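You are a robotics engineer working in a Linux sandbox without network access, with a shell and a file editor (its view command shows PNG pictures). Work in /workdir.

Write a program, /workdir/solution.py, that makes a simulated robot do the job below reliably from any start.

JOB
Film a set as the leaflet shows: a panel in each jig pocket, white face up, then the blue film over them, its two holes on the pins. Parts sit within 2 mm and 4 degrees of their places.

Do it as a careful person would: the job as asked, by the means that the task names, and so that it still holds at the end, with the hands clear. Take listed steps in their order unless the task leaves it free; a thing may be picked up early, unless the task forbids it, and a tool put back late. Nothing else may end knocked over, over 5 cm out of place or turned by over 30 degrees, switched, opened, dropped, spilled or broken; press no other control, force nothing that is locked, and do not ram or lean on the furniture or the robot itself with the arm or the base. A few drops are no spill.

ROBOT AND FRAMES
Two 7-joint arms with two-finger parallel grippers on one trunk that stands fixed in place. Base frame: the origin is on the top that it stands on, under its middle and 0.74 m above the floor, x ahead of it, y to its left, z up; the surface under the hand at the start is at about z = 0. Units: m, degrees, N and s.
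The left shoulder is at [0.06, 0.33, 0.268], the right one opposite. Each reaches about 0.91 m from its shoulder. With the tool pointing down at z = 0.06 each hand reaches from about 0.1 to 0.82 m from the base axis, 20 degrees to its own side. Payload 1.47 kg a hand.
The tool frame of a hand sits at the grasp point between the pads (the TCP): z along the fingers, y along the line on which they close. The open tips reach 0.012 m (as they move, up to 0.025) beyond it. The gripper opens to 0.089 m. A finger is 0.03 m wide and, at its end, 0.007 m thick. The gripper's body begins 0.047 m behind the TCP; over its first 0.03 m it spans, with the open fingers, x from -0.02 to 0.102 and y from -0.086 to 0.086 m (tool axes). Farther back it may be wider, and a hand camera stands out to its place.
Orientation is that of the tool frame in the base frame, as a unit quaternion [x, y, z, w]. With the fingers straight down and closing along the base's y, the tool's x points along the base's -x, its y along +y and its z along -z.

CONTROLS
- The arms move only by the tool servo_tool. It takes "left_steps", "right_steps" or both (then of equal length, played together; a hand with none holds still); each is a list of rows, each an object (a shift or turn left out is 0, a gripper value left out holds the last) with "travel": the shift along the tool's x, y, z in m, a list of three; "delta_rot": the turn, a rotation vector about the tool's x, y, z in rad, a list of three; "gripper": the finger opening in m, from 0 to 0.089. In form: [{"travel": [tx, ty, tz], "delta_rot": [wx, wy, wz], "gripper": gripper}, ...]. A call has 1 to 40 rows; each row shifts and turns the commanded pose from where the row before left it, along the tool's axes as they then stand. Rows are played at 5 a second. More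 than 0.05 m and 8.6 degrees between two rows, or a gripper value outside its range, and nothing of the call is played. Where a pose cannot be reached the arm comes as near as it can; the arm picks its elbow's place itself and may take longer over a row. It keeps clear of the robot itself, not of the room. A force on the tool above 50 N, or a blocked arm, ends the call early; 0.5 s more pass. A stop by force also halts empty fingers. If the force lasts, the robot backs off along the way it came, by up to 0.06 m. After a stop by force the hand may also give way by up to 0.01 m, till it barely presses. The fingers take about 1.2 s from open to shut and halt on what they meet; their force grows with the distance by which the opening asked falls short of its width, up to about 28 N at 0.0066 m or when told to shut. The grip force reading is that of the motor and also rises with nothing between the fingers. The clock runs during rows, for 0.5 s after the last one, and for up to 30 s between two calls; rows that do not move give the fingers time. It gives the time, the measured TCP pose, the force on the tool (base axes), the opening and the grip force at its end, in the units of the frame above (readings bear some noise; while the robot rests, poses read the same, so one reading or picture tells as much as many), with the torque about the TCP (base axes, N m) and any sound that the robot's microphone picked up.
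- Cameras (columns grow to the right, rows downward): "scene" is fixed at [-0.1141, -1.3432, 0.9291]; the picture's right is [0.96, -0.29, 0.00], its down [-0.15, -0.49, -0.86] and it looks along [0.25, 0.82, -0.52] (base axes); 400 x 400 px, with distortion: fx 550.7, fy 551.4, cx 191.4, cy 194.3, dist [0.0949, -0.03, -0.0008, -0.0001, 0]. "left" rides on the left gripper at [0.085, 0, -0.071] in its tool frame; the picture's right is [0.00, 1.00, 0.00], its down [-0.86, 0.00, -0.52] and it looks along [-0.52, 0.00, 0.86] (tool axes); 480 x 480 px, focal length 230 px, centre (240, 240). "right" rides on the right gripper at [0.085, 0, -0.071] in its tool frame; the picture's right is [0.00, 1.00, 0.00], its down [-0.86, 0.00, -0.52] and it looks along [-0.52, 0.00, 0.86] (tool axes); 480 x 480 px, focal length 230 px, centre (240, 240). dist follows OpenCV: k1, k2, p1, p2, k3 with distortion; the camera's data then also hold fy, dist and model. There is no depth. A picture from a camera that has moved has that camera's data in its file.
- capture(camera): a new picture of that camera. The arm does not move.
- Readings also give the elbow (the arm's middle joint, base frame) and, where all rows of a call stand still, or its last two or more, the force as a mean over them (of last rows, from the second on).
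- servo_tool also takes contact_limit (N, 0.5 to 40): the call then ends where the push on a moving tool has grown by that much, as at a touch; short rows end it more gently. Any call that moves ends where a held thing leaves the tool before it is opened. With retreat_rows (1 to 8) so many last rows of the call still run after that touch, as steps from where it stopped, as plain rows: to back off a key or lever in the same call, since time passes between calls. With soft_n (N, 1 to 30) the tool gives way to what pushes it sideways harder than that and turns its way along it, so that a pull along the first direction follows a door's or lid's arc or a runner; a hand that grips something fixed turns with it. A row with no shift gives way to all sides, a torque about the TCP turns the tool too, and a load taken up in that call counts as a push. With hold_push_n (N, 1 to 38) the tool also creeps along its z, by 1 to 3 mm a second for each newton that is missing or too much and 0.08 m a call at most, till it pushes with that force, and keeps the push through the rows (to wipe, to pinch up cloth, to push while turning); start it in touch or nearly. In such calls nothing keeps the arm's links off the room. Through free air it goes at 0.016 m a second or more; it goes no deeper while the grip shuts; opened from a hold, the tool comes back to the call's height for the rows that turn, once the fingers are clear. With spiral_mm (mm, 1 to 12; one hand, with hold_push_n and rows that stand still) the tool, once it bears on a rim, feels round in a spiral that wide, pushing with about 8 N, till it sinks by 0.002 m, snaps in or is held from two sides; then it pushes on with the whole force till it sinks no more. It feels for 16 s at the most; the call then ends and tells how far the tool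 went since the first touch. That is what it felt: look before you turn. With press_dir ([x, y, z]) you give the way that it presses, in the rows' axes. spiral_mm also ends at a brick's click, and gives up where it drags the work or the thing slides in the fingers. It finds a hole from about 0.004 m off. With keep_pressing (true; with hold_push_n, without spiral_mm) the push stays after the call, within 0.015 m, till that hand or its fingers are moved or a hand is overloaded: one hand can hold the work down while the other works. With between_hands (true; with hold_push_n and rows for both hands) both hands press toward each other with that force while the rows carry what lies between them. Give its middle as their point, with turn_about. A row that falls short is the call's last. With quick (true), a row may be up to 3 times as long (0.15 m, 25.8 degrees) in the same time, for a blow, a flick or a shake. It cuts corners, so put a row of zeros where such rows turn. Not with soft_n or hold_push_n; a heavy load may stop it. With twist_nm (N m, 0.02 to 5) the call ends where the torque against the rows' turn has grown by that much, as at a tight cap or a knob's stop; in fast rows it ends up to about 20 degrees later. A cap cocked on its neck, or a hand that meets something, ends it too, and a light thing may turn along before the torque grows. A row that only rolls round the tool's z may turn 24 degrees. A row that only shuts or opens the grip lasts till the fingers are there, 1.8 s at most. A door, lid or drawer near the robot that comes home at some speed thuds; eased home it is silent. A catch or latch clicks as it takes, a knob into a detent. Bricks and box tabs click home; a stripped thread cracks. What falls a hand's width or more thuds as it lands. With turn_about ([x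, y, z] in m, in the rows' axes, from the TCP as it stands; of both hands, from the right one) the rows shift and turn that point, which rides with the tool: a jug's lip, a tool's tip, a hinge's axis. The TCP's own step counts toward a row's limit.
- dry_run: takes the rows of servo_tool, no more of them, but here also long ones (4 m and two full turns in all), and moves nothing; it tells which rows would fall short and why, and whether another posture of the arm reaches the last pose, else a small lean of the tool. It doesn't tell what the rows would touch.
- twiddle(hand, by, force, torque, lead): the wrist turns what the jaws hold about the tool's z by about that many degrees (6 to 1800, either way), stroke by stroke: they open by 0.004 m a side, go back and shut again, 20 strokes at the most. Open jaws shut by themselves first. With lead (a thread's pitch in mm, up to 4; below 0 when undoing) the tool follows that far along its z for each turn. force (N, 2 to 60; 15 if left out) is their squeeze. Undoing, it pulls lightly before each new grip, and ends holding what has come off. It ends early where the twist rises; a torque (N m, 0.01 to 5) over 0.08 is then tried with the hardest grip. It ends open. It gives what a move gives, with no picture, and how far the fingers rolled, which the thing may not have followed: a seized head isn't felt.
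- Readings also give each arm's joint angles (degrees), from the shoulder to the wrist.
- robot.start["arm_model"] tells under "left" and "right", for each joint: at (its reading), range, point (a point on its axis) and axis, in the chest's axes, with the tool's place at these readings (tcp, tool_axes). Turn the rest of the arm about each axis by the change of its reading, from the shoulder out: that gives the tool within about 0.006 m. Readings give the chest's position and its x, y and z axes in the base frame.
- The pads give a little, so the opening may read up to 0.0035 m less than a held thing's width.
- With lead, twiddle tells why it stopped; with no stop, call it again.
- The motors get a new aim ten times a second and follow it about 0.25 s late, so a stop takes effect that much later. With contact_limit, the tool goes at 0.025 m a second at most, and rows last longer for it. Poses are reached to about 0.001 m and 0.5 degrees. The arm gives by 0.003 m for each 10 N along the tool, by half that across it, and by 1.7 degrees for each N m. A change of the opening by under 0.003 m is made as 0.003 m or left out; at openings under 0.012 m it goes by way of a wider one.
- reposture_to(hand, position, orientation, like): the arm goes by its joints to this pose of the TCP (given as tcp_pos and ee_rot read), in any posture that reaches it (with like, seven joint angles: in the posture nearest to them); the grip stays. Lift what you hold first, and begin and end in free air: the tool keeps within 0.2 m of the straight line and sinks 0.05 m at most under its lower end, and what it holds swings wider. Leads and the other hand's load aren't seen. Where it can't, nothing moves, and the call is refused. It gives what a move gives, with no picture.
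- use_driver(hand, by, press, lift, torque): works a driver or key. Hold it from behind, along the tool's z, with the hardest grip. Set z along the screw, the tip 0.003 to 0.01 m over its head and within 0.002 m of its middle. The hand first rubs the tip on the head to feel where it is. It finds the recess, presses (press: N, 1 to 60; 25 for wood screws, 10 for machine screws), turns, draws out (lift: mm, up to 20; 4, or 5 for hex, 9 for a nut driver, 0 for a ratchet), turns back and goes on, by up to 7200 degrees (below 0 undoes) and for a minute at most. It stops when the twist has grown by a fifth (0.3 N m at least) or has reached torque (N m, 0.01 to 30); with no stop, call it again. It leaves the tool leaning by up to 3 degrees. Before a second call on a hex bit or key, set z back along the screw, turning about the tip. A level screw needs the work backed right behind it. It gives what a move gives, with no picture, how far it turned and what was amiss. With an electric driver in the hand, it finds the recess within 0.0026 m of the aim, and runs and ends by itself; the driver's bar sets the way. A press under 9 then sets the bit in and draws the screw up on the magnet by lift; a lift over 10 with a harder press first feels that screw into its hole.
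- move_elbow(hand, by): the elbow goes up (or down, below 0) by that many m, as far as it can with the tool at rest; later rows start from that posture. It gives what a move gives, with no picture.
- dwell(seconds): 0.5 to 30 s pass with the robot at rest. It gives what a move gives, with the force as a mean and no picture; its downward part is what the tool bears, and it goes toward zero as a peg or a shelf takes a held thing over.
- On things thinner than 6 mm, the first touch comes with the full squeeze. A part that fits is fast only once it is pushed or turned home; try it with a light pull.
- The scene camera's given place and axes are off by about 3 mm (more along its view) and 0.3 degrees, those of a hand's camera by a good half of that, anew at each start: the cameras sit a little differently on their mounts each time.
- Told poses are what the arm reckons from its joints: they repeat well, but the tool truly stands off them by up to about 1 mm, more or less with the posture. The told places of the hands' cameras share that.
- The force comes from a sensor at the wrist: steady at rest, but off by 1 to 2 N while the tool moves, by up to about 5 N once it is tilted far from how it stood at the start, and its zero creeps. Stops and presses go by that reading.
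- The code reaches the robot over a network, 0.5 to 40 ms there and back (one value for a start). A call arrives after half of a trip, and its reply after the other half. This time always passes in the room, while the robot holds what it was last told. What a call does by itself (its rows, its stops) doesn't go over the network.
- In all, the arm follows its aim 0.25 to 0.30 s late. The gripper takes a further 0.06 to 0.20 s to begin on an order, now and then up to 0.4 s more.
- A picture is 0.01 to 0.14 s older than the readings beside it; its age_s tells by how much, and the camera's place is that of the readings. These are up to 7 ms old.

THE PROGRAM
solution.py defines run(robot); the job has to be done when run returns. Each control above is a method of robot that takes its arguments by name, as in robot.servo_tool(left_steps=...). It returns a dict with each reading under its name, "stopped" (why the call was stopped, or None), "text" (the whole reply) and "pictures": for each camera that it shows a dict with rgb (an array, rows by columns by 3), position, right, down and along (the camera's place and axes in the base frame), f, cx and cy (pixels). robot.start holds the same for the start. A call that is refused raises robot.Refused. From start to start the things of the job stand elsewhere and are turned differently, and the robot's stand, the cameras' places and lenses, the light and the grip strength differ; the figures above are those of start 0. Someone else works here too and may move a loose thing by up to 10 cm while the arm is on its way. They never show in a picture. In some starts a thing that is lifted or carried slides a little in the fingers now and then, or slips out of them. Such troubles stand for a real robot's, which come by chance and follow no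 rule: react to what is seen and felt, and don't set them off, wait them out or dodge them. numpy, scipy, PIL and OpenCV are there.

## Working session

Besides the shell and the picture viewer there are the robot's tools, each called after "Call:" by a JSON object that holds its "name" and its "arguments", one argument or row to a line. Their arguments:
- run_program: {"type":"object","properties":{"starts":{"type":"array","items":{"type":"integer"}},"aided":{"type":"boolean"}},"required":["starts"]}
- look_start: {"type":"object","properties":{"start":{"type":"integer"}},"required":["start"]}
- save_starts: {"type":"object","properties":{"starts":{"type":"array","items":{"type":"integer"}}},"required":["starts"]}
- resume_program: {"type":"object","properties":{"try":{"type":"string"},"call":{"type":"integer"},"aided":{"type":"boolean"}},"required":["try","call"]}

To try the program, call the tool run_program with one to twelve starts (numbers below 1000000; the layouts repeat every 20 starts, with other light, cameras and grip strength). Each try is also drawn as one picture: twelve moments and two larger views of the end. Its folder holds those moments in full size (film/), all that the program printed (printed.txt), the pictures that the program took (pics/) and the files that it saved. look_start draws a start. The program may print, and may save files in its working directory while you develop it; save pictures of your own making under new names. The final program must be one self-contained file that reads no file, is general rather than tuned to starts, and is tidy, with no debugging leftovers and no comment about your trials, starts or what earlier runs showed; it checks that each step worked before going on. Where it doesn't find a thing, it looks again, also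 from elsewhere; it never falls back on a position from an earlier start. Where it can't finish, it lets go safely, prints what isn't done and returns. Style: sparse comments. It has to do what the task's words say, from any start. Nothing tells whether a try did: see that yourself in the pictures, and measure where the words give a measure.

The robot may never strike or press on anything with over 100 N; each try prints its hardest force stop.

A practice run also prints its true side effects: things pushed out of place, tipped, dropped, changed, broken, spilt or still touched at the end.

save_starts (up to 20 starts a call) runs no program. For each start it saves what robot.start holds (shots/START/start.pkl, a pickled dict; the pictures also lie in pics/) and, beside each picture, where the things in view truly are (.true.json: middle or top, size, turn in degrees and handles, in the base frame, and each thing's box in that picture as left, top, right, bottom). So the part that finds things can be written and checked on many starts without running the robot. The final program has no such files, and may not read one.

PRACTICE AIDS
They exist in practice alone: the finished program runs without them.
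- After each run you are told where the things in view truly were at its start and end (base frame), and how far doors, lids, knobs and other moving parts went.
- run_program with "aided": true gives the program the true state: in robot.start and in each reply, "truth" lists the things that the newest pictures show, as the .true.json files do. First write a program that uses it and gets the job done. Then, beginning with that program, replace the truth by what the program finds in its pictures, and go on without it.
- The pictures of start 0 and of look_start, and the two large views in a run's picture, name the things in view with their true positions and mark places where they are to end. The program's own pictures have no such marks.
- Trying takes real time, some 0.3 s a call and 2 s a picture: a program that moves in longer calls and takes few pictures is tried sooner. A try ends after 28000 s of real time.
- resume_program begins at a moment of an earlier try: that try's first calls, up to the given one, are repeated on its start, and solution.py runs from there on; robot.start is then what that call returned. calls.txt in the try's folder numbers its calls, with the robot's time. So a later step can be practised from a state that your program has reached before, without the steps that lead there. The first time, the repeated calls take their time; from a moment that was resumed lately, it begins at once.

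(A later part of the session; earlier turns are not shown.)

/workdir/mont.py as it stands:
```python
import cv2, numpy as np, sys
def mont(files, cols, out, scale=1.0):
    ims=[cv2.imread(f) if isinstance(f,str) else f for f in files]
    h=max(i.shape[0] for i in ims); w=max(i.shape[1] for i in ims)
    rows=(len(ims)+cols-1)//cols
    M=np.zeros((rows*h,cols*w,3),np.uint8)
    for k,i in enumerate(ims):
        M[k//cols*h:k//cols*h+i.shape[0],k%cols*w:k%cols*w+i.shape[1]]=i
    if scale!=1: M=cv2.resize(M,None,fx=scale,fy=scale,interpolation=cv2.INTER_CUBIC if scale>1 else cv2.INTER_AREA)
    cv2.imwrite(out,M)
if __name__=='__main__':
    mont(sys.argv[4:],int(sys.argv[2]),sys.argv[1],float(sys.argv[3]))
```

View /workdir/v/a.png

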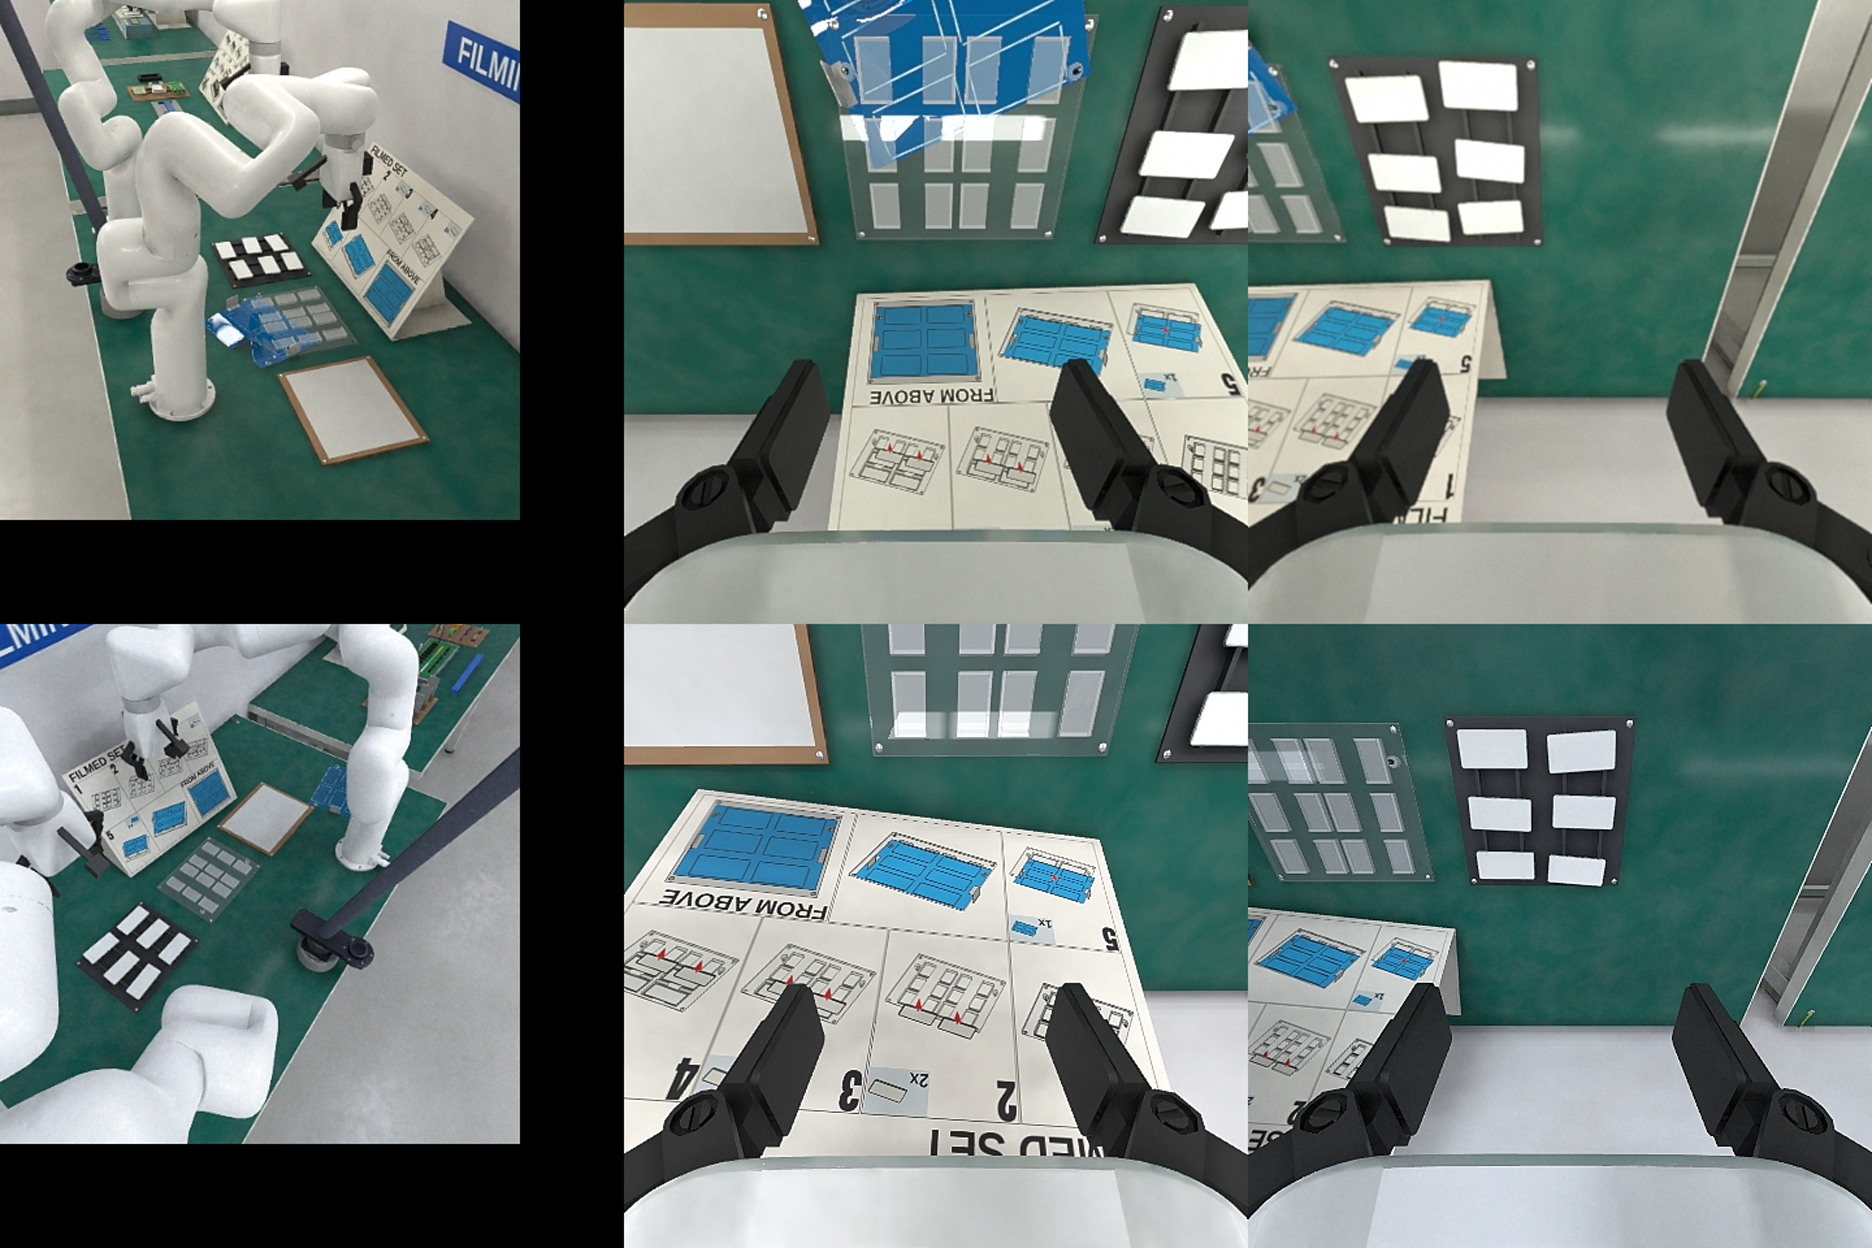

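View /workdir/v/b.png

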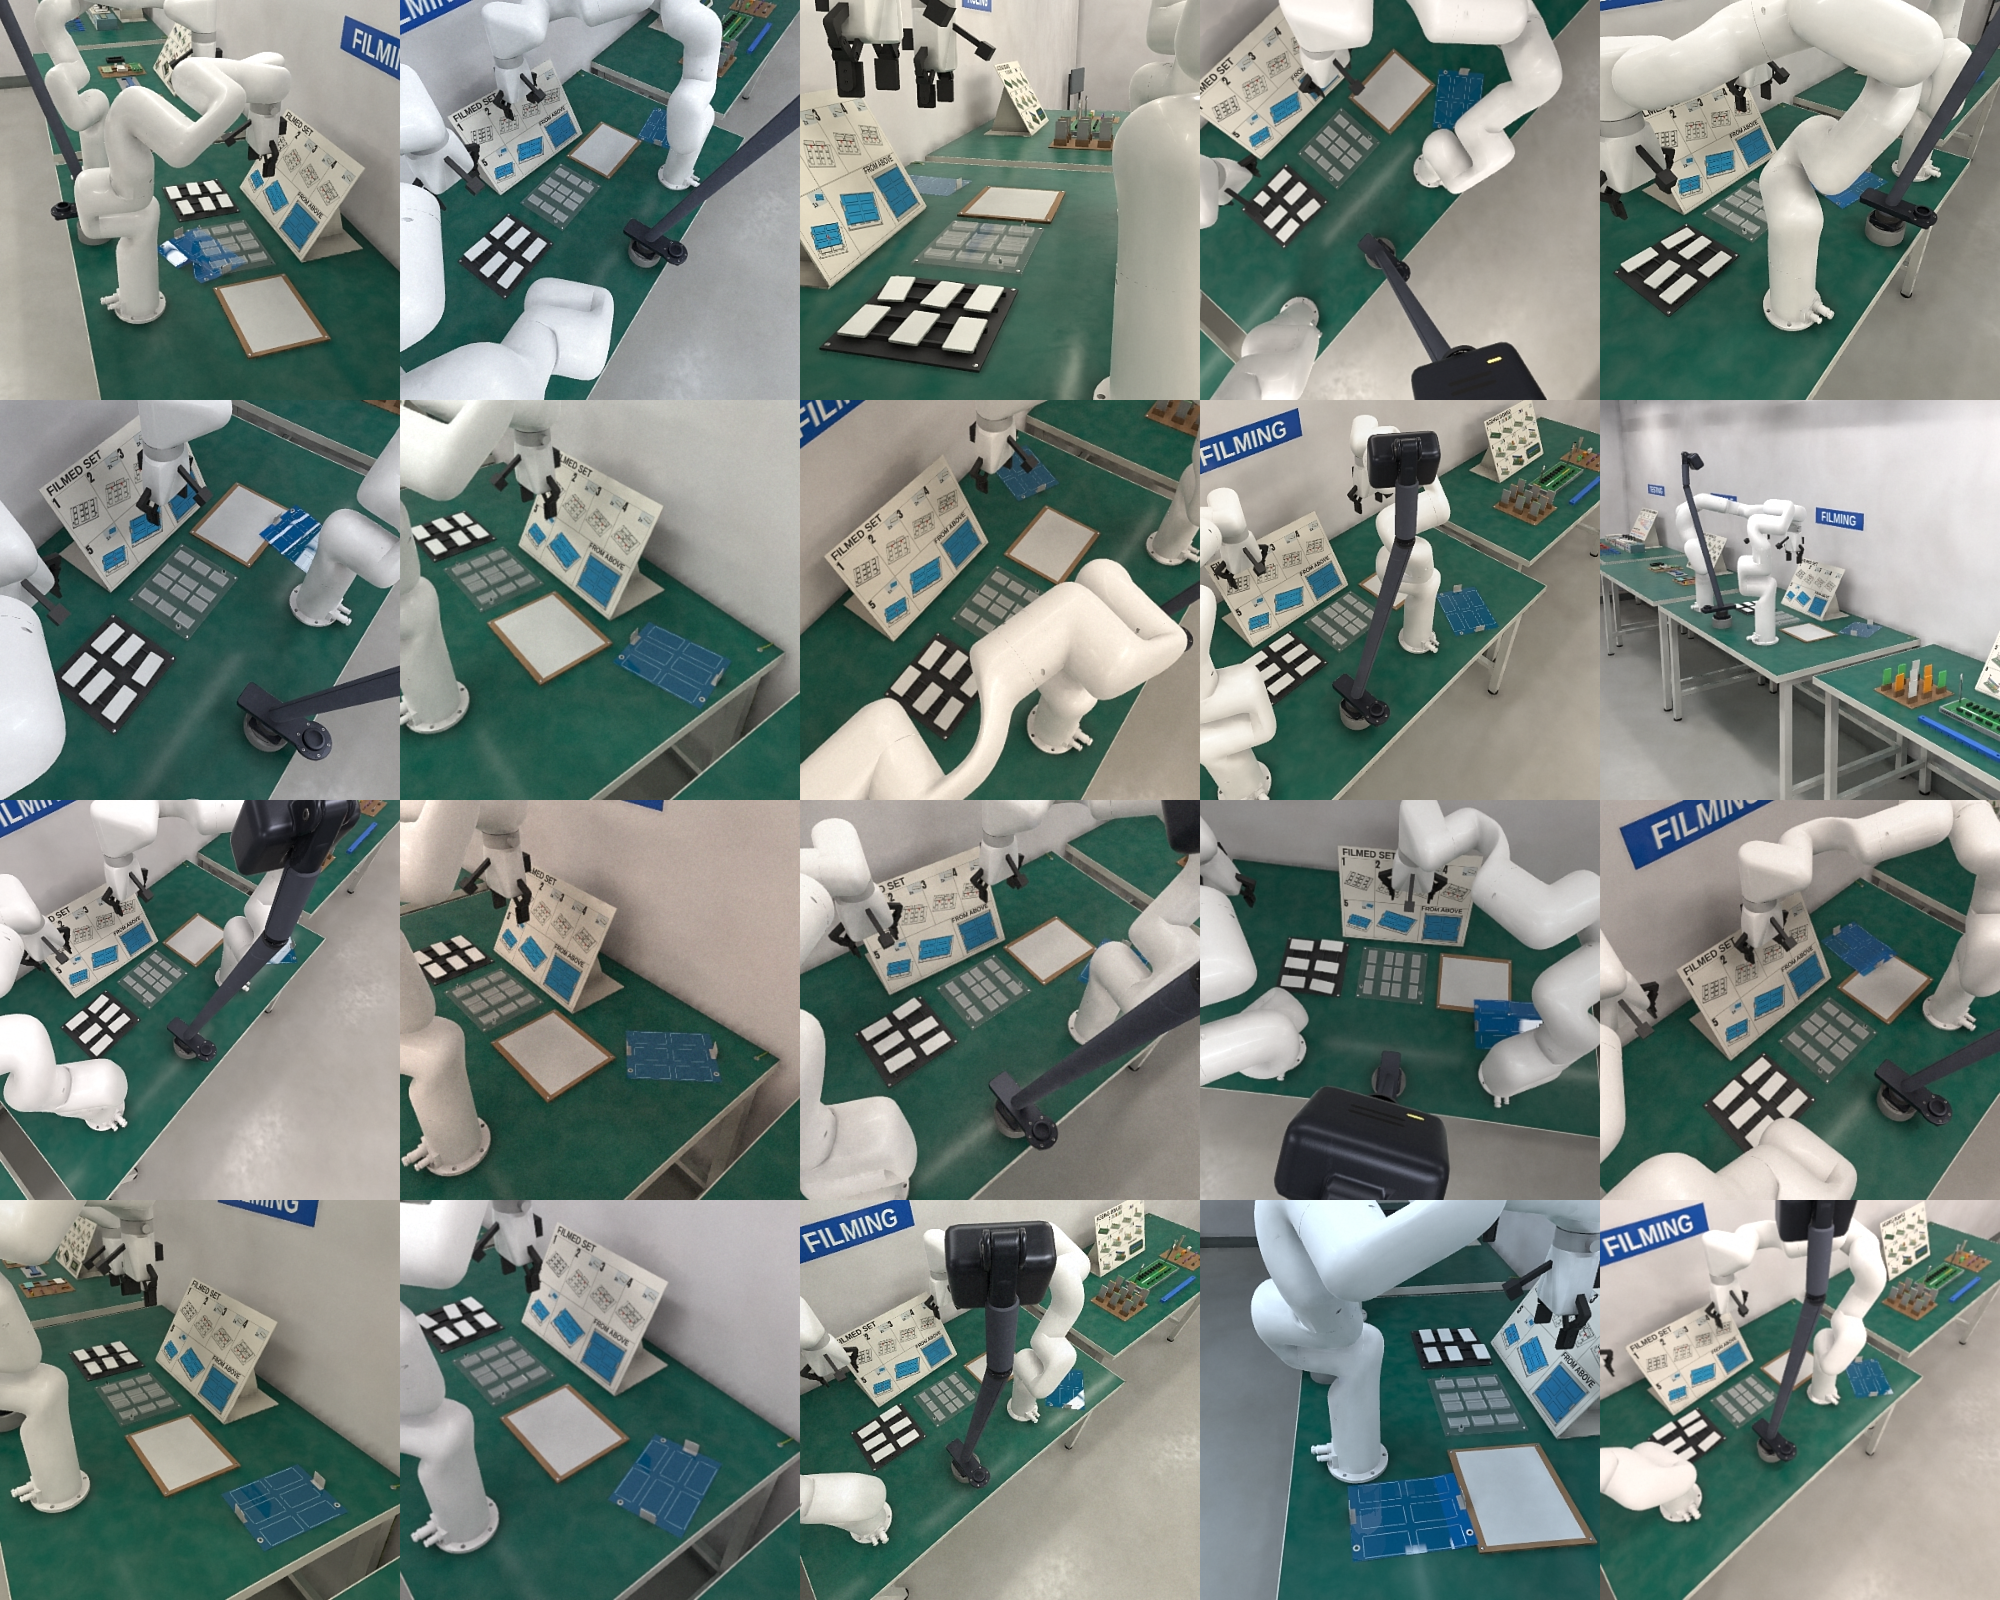

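Call:
{"name": "look_start", "arguments": {
  "start": 6
}}

```text
clock: 0.0
left_tcp_pos: [0.5398, 0.3141, 0.2486]
left_ee_rot: [-0.001, 1.0, 0.003, 0.001]
left_force: [0.0, 0.0, 0.0]
left_ft_torque: [0.0, 0.0, 0.0]
left_gripper_width: 0.0888
left_gripper_force: 0.0
left_joint angles: [104.4, -42.8, -81.3, 109.2, -43.1, 81.8, -146.0]
left_elbow: [0.1581, 0.504, 0.4881]
right_tcp_pos: [0.4389, -0.1459, 0.2508]
right_ee_rot: [-0.003, 1.0, 0.0, 0.001]
right_force: [0.0, 0.0, 0.0]
right_ft_torque: [0.0, 0.0, 0.0]
right_gripper_width: 0.0888
right_gripper_force: 0.1
right_joint angles: [83.6, -17.3, -52.4, 123.6, -14.8, 67.9, -142.1]
right_elbow: [0.095, -0.3909, 0.5571]
chest position: [-0.0, -0.0002, 0.2679]
chest axes: [[1.0, 0.0004, 0.0], [-0.0004, 1.0, 0.0], [0.0, 0.0, 1.0]]
pictures: runs/002_start6/pics/000_scene.png, runs/002_start6/pics/000_right.png, runs/002_start6/pics/000_left.png
```

```bash
cd /workdir; python3 - <<'E'
import cv2
from mont import mont
ims=[]
for s,(x,y,w) in [(18,(130,200,200)),(15,(200,220,200)),(16,(190,200,200)),(11,(190,170,200)),(6,(190,160,200)),(0,(120,180,200))]:
    i=cv2.imread(f'shots/{s}/pics/000_scene.png')[y:y+w,x:x+w]
    ims.append(cv2.resize(i,None,fx=3,fy=3,interpolation=cv2.INTER_CUBIC))
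mont(ims,3,'v/a.png')
E
```

```text
(no output)
```

View /workdir/v/a.png

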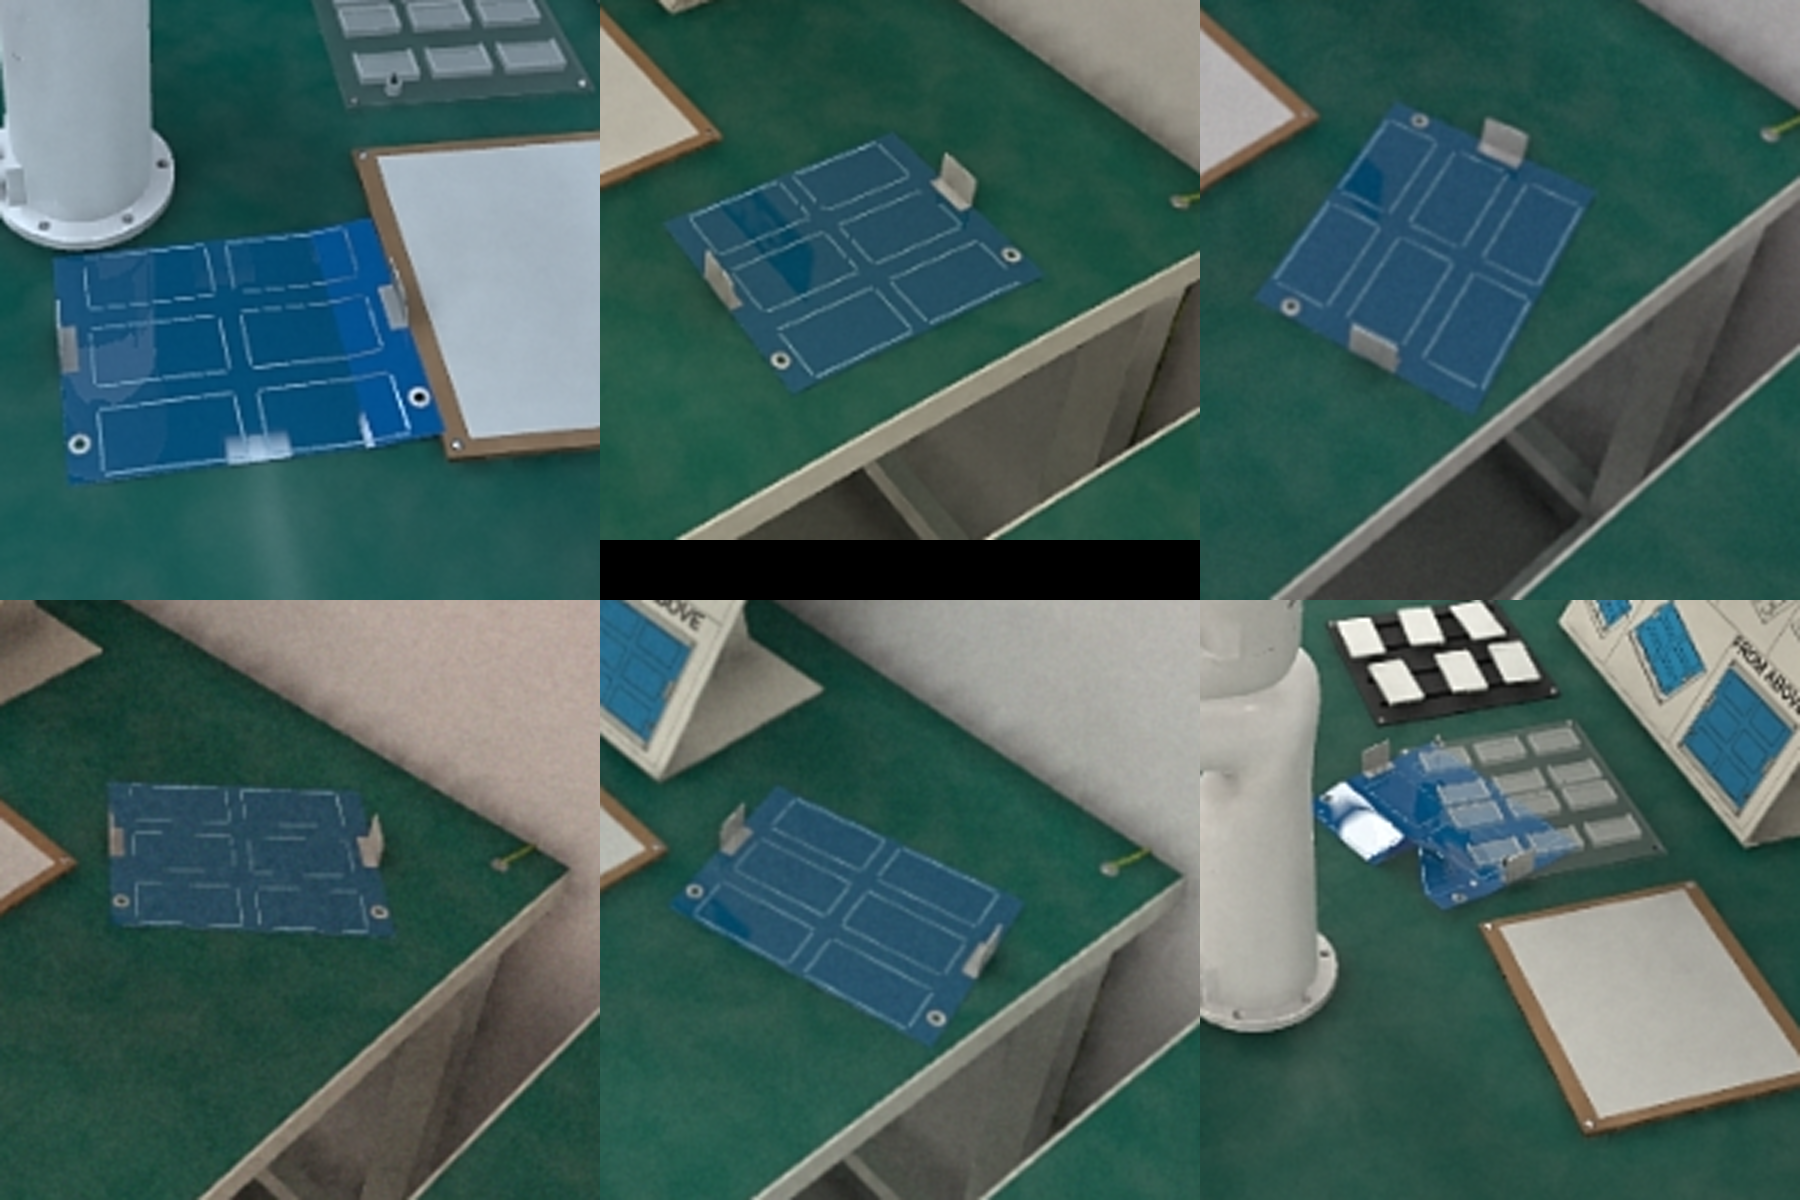

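```bash
cd /workdir; mkdir -p parts; cat > parts/base0.py <<'E'
import numpy as np, cv2, pickle
from scipy.spatial.transform import Rotation as Rot

def down(yaw=0.0, pitch=0.0, roll=0.0):
    return Rot.from_euler('z', yaw, degrees=True) * Rot.from_quat([0, 1, 0, 0]) * Rot.from_euler('y', pitch, degrees=True) * Rot.from_euler('x', roll, degrees=True)

class Bot:
    def __init__(s, robot):
        s.r = robot; s.last = robot.start; s.n = 0
    def pose(s, h):
        return np.array(s.last[h + '_tcp_pos']), Rot.from_quat(s.last[h + '_ee_rot'])
    def rows(s, p0, R0, p1, R1, n, grip=None):
        out = []; rv = (R0.inv() * R1).as_rotvec() / n; R = R0
        for i in range(n):
            row = {'travel': R.inv().apply((p1 - p0) / n).tolist(), 'delta_rot': rv.tolist()}
            if grip is not None: row['gripper'] = grip
            out.append(row); R = R * Rot.from_rotvec(rv)
        return out
    def go(s, h, p, R=None, grip=None, step=0.04, **kw):
        p0, R0 = s.pose(h); p = np.array(p, float); R = R or R0
        n = int(max(1, np.ceil(np.linalg.norm(p - p0) / step), np.ceil((R0.inv() * R).magnitude() / 0.14)))
        s.last = s.r.servo_tool(**{h + '_steps': s.rows(p0, R0, p, R, n, grip)}, **kw)
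        q, Q = s.pose(h)
        print(h, 'go', np.round(p, 4), 'err', np.round((q - p) * 1000, 1), round(np.degrees((Q.inv() * R).magnitude()), 2), s.last['stopped'], s.last[h + '_joint angles'], list(s.last.get('pictures', {})))
        return s.last
    def snap(s, cam, name):
        r = s.r.capture(camera=cam); pic = r['pictures'][cam]
        pickle.dump((pic, {k: v for k, v in r.items() if k != 'pictures'}), open(f'{name}.pkl', 'wb'))
        return pic
E
cat parts/base0.py - > solution.py <<'E'

def run(robot):
    b = Bot(robot)
    print([m for m in dir(robot) if not m.startswith('_')])
    b.go('left', [0.35, 0.4, 0.3], down())
    print(b.last['text'])
    b.go('right', [0.36, -0.137, 0.22], down(0, -20)); b.snap('right', 'leaf0')
    b.go('right', [0.42, -0.05, 0.20], down(0, -25)); b.snap('right', 'leaf1')
    b.go('right', [0.42, -0.22, 0.20], down(0, -25)); b.snap('right', 'leaf2')
    b.go('right', [0.42, -0.22, 0.11], down(0, -20)); b.snap('right', 'leaf3')
    b.go('right', [0.42, -0.05, 0.11], down(0, -20)); b.snap('right', 'leaf4')
    b.go('right', [0.36, 0.0, 0.12], down(0, 0)); b.snap('right', 'jig0')
    b.go('right', [0.33, 0.0, 0.06], down(0, 0)); b.snap('right', 'jig1')
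    b.go('right', [0.30, -0.06, 0.04], down(0, 0)); b.snap('right', 'jig2')
    b.go('right', [0.30, 0.06, 0.04], down(0, 0)); b.snap('right', 'jig3')
    b.go('right', [0.40, 0.0, 0.12], down(0, 31)); b.snap('right', 'jig4')
    b.go('right', [0.52, -0.535, 0.15], down(0, 0)); b.snap('right', 'film0')
    b.go('right', [0.56, -0.535, 0.12], down(0, 31)); b.snap('right', 'film1')
    b.go('right', [0.50, -0.62, 0.05], down(0, 0)); b.snap('right', 'film2')
    b.go('left', [0.35, 0.25, 0.12], down()); b.snap('left', 'tray0')
    b.go('left', [0.28, 0.2, 0.04], down()); b.snap('left', 'tray1')
    print(b.last['text'])
E
```

```text
(no output)
```

Call:
{"name": "run_program", "arguments": {
  "starts": [6],
  "aided": true
}}

```text
start 6: the program ran to its end; ended at 28 s after 31 calls; force stops 0; side effects: none; picture: runs/003_start6/film.png
truly, at the start (base frame, m): framed light panel middle [0.411, 0.292, 0.014], turned -91.0 degrees; framed light panel middle [0.417, 0.199, 0.014], turned -90.0 degrees; framed light panel middle [0.347, 0.299, 0.014], turned -87.0 degrees; framed light panel middle [0.357, 0.198, 0.014], turned -92.0 degrees; framed light panel middle [0.274, 0.298, 0.014], turned -91.0 degrees; framed light panel middle [0.282, 0.197, 0.014], turned -90.0 degrees; blue tabbed film middle [0.522, -0.535, 0.013], turned -73.0 degrees; filming leaflet middle [0.584, -0.137, 0.133], turned -89.0 degrees
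truly, at the end (base frame, m): framed light panel middle [0.411, 0.292, 0.014], turned -91.0 degrees; framed light panel middle [0.417, 0.199, 0.014], turned -90.0 degrees; framed light panel middle [0.347, 0.299, 0.014], turned -87.0 degrees; framed light panel middle [0.357, 0.198, 0.014], turned -92.0 degrees; framed light panel middle [0.274, 0.298, 0.014], turned -91.0 degrees; framed light panel middle [0.282, 0.197, 0.014], turned -90.0 degrees; blue tabbed film middle [0.522, -0.535, 0.013], turned -73.0 degrees; filming leaflet middle [0.584, -0.137, 0.133], turned -89.0 degrees
.0002, 0.2679]
chest axes: [[1.0, 0.0001, 0.0], [-0.0001, 1.0, 0.0], [0.0, 0.0, 1.0]]
right go [ 0.36  -0.137  0.22 ] err [ 0.1 -0.2 -0.2] 0.3 None [70.2, -37.9, -28.4, 152.1, -39.9, 53.8, -113.1] []
right go [ 0.42 -0.05  0.2 ] err [-0.1  0.4  0.5] 0.29 None [74.7, -12.7, -30.6, 139.1, -38.4, 39.6, -108.6] []
right go [ 0.42 -0.22  0.2 ] err [-0.4 -0.6 -0.5] 0.21 None [60.5, -39.8, -40.0, 155.8, -52.6, 43.9, -122.1] []
right go [ 0.42 -0.22  0.11] err [ 1.1  0.4 -0.1] 0.12 None [63.9, -21.1, -51.3, 158.0, -55.1, 25.0, -119.5] []
right go [ 0.42 -0.05  0.11] err [-1.   0.6  0.2] 0.17 None [80.3, 1.3, -39.9, 142.2, -30.4, 24.5, -113.0] []
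right go [0.36 0.   0.12] err [-0.7 -0.8  0.1] 0.26 None [80.8, 4.9, -33.3, 131.3, 3.8, 44.6, -135.3] []
right go [0.33 0.   0.06] err [ 0.9 -0.6  0. ] 0.23 None [85.8, 10.8, -34.6, 137.5, 10.9, 34.1, -137.7] []
right go [ 0.3  -0.06  0.04] err [-1.1  0.5 -0.2] 0.28 None [85.4, 2.5, -36.3, 151.6, 3.5, 26.2, -134.0] []
right go [0.3  0.06 0.04] err [ 0.8 -1.3  0. ] 0.28 None [88.2, 18.9, -29.4, 130.8, 16.5, 34.0, -133.7] []
right go [0.4  0.   0.12] err [ 0.3  1.9 -0.4] 0.45 None [59.0, 31.0, -28.6, 97.0, 29.7, 85.5, -159.9] []
right go [ 0.52  -0.535  0.15 ] err [0.8 0.4 0.6] 0.4 None [-91.1, 37.4, 77.9, 113.7, -41.1, 64.0, -175.6] []
right go [ 0.56  -0.535  0.12 ] err [ 0.6 -0.6  0.3] 0.43 None [-48.6, 62.4, 61.4, 63.1, -50.1, 111.3, -175.6] []
right go [ 0.5  -0.62  0.05] err [ 1.  1. -1.] 0.23 None [-93.3, 57.7, 72.1, 110.3, -62.9, 64.4, -174.5] []
left go [0.35 0.25 0.12] err [1.3 0.1 0.1] 0.28 None [79.0, -49.6, -63.9, 155.2, -49.8, 63.4, -125.8] []
left go [0.28 0.2  0.04] err [ 0.6  0.2 -0.1] 0.34 None [88.3, -38.1, -72.3, 167.5, -59.3, 43.2, -108.9] []
clock: 27.7
left_tcp_pos: [0.2806, 0.2002, 0.0399]
left_ee_rot: [0.0, 1.0, 0.0, 0.003]
left_force: [0.0, -0.1, -0.2]
left_ft_torque: [0.01, -0.01, 0.01]
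left_gripper_width: 0.0888
left_gripper_force: 0.0
left_joint angles: [88.3, -38.1, -72.3, 167.5, -59.3, 43.2, -108.9]
left_elbow: [0.1051, 0.4991, 0.509]
right_tcp_pos: [0.5009, -0.6188, 0.0492]
right_ee_rot: [0.0, 1.0, 0.0, 0.002]
right_force: [0.1, -0.3, 0.6]
right_ft_torque: [0.03, 0.02, 0.0]
right_gripper_width: 0.0888
right_gripper_force: 0.0
right_joint angles: [-93.4, 57.6, 72.1, 110.3, -62.9, 64.4, -174.5]
right_elbow: [0.095, -0.589, 0.4112]
left joints allow a turn about the tool's z of: [70.0, -350.0]
chest position: [-0.0, -0.0002, 0.2679]
chest axes: [[1.0, 0.0, 0.0], [0.0, 1.0, 0.0], [0.0, 0.0, 1.0]]
```

```bash
cd /workdir; ls runs/003_start6 runs/003_start6/*/; cat runs/003_start6/printed.txt | head -30; cat runs/003_start6/calls.txt | head; P=runs/003_start6/pics; python3 - <<'E'
import pickle,cv2
from mont import mont
import glob,os
def L(n):
    f=glob.glob(f'runs/003_start6/**/{n}.pkl',recursive=True)[0]
    return pickle.load(open(f,'rb'))[0]['rgb'][:,:,::-1]
mont([cv2.rotate(L(f'leaf{i}'),cv2.ROTATE_180) for i in range(5)],3,'v/a.png',1.4)
mont([L(f'jig{i}') for i in range(5)],3,'v/b.png',1.4)
mont([L(n) for n in ['film0','film1','film2','tray0','tray1']],3,'v/c.png',1.4)
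E
```

```text
runs/003_start6:
calls.txt
film
film.png
film0.pkl
film1.pkl
film2.pkl
jig0.pkl
jig1.pkl
jig2.pkl
jig3.pkl
jig4.pkl
leaf0.pkl
leaf1.pkl
leaf2.pkl
leaf3.pkl
leaf4.pkl
pics
printed.txt
solution.py
tray0.pkl
tray1.pkl

runs/003_start6/film/:
00_0s.png
01_6s.png
02_6s.png
03_11s.png
04_11s.png
05_16s.png
06_16s.png
07_22s.png
08_22s.png
09_28s.png
10_28s.png
11_28s.png

runs/003_start6/pics/:
000_left.json
000_left.png
000_right.json
000_right.png
000_scene.json
000_scene.png
003_right.json
003_right.png
005_right.json
005_right.png
008_right.json
008_right.png
010_right.json
010_right.png
012_right.json
012_right.png
014_right.json
014_right.png
017_right.json
017_right.png
019_right.json
019_right.png
021_right.json
021_right.png
024_right.json
024_right.png
026_right.json
026_right.png
029_right.json
029_right.png
031_right.json
031_right.png
033_left.json
033_left.png
036_left.json
036_left.png
['Refused', 'start']
left go [0.35 0.4  0.3 ] err [-0.9 -0.2 -0.6] 0.34 None [61.8, -63.8, -44.3, 133.4, -39.6, 99.3, -149.3] []
clock: 1.8
left_tcp_pos: [0.3491, 0.3998, 0.2994]
left_ee_rot: [0.002, 1.0, 0.001, 0.002]
left_force: [0.2, -0.8, -0.2]
left_ft_torque: [0.12, 0.05, 0.0]
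left_gripper_width: 0.0888
left_gripper_force: 0.0
left_joint angles: [61.8, -63.8, -44.3, 133.4, -39.6, 99.3, -149.3]
left_elbow: [-0.024, 0.564, 0.4308]
right_tcp_pos: [0.4389, -0.1459, 0.2508]
right_ee_rot: [-0.003, 1.0, 0.0, 0.001]
right_force: [0.0, 0.2, 0.0]
right_ft_torque: [-0.03, 0.01, 0.0]
right_gripper_width: 0.0888
right_gripper_force: 0.1
right_joint angles: [83.6, -17.3, -52.4, 123.5, -14.8, 67.9, -142.1]
right_elbow: [0.095, -0.3909, 0.5571]
left joints allow a turn about the tool's z of: [70.0, -360.0]
chest position: [-0.0, -0.0002, 0.2679]
chest axes: [[1.0, 0.0001, 0.0], [-0.0001, 1.0, 0.0], [0.0, 0.0, 1.0]]
right go [ 0.36  -0.137  0.22 ] err [ 0.1 -0.2 -0.2] 0.3 None [70.2, -37.9, -28.4, 152.1, -39.9, 53.8, -113.1] []
right go [ 0.42 -0.05  0.2 ] err [-0.1  0.4  0.5] 0.29 None [74.7, -12.7, -30.6, 139.1, -38.4, 39.6, -108.6] []
right go [ 0.42 -0.22  0.2 ] err [-0.4 -0.6 -0.5] 0.21 None [60.5, -39.8, -40.0, 155.8, -52.6, 43.9, -122.1] []
right go [ 0.42 -0.22  0.11] err [ 1.1  0.4 -0.1] 0.12 None [63.9, -21.1, -51.3, 158.0, -55.1, 25.0, -119.5] []
right go [ 0.42 -0.05  0.11] err [-1.   0.6  0.2] 0.17 None [80.3, 1.3, -39.9, 142.2, -30.4, 24.5, -113.0] []
right go [0.36 0.   0.12] err [-0.7 -0.8  0.1] 0.26 None [80.8, 4.9, -33.3, 131.3, 3.8, 44.6, -135.3] []
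right go [0.33 0.   0.06] err [ 0.9 -0.6  0. ] 0.23 None [85.8, 10.8, -34.6, 137.5, 10.9, 34.1, -137.7] []
right go [ 0.3  -0.06  0.04] err [-1.1  0.5 -0.2] 0.28 None [85.4, 2.5, -36.3, 151.6, 3.5, 26.2, -134.0] []
1 1.8 s servo_tool
2 3.0 s servo_tool
3 3.0 s capture
4 4.1 s servo_tool
5 4.2 s capture
6 5.9 s servo_tool
7 5.9 s capture
8 7.2 s servo_tool
9 7.3 s capture
10 8.8 s servo_tool
```

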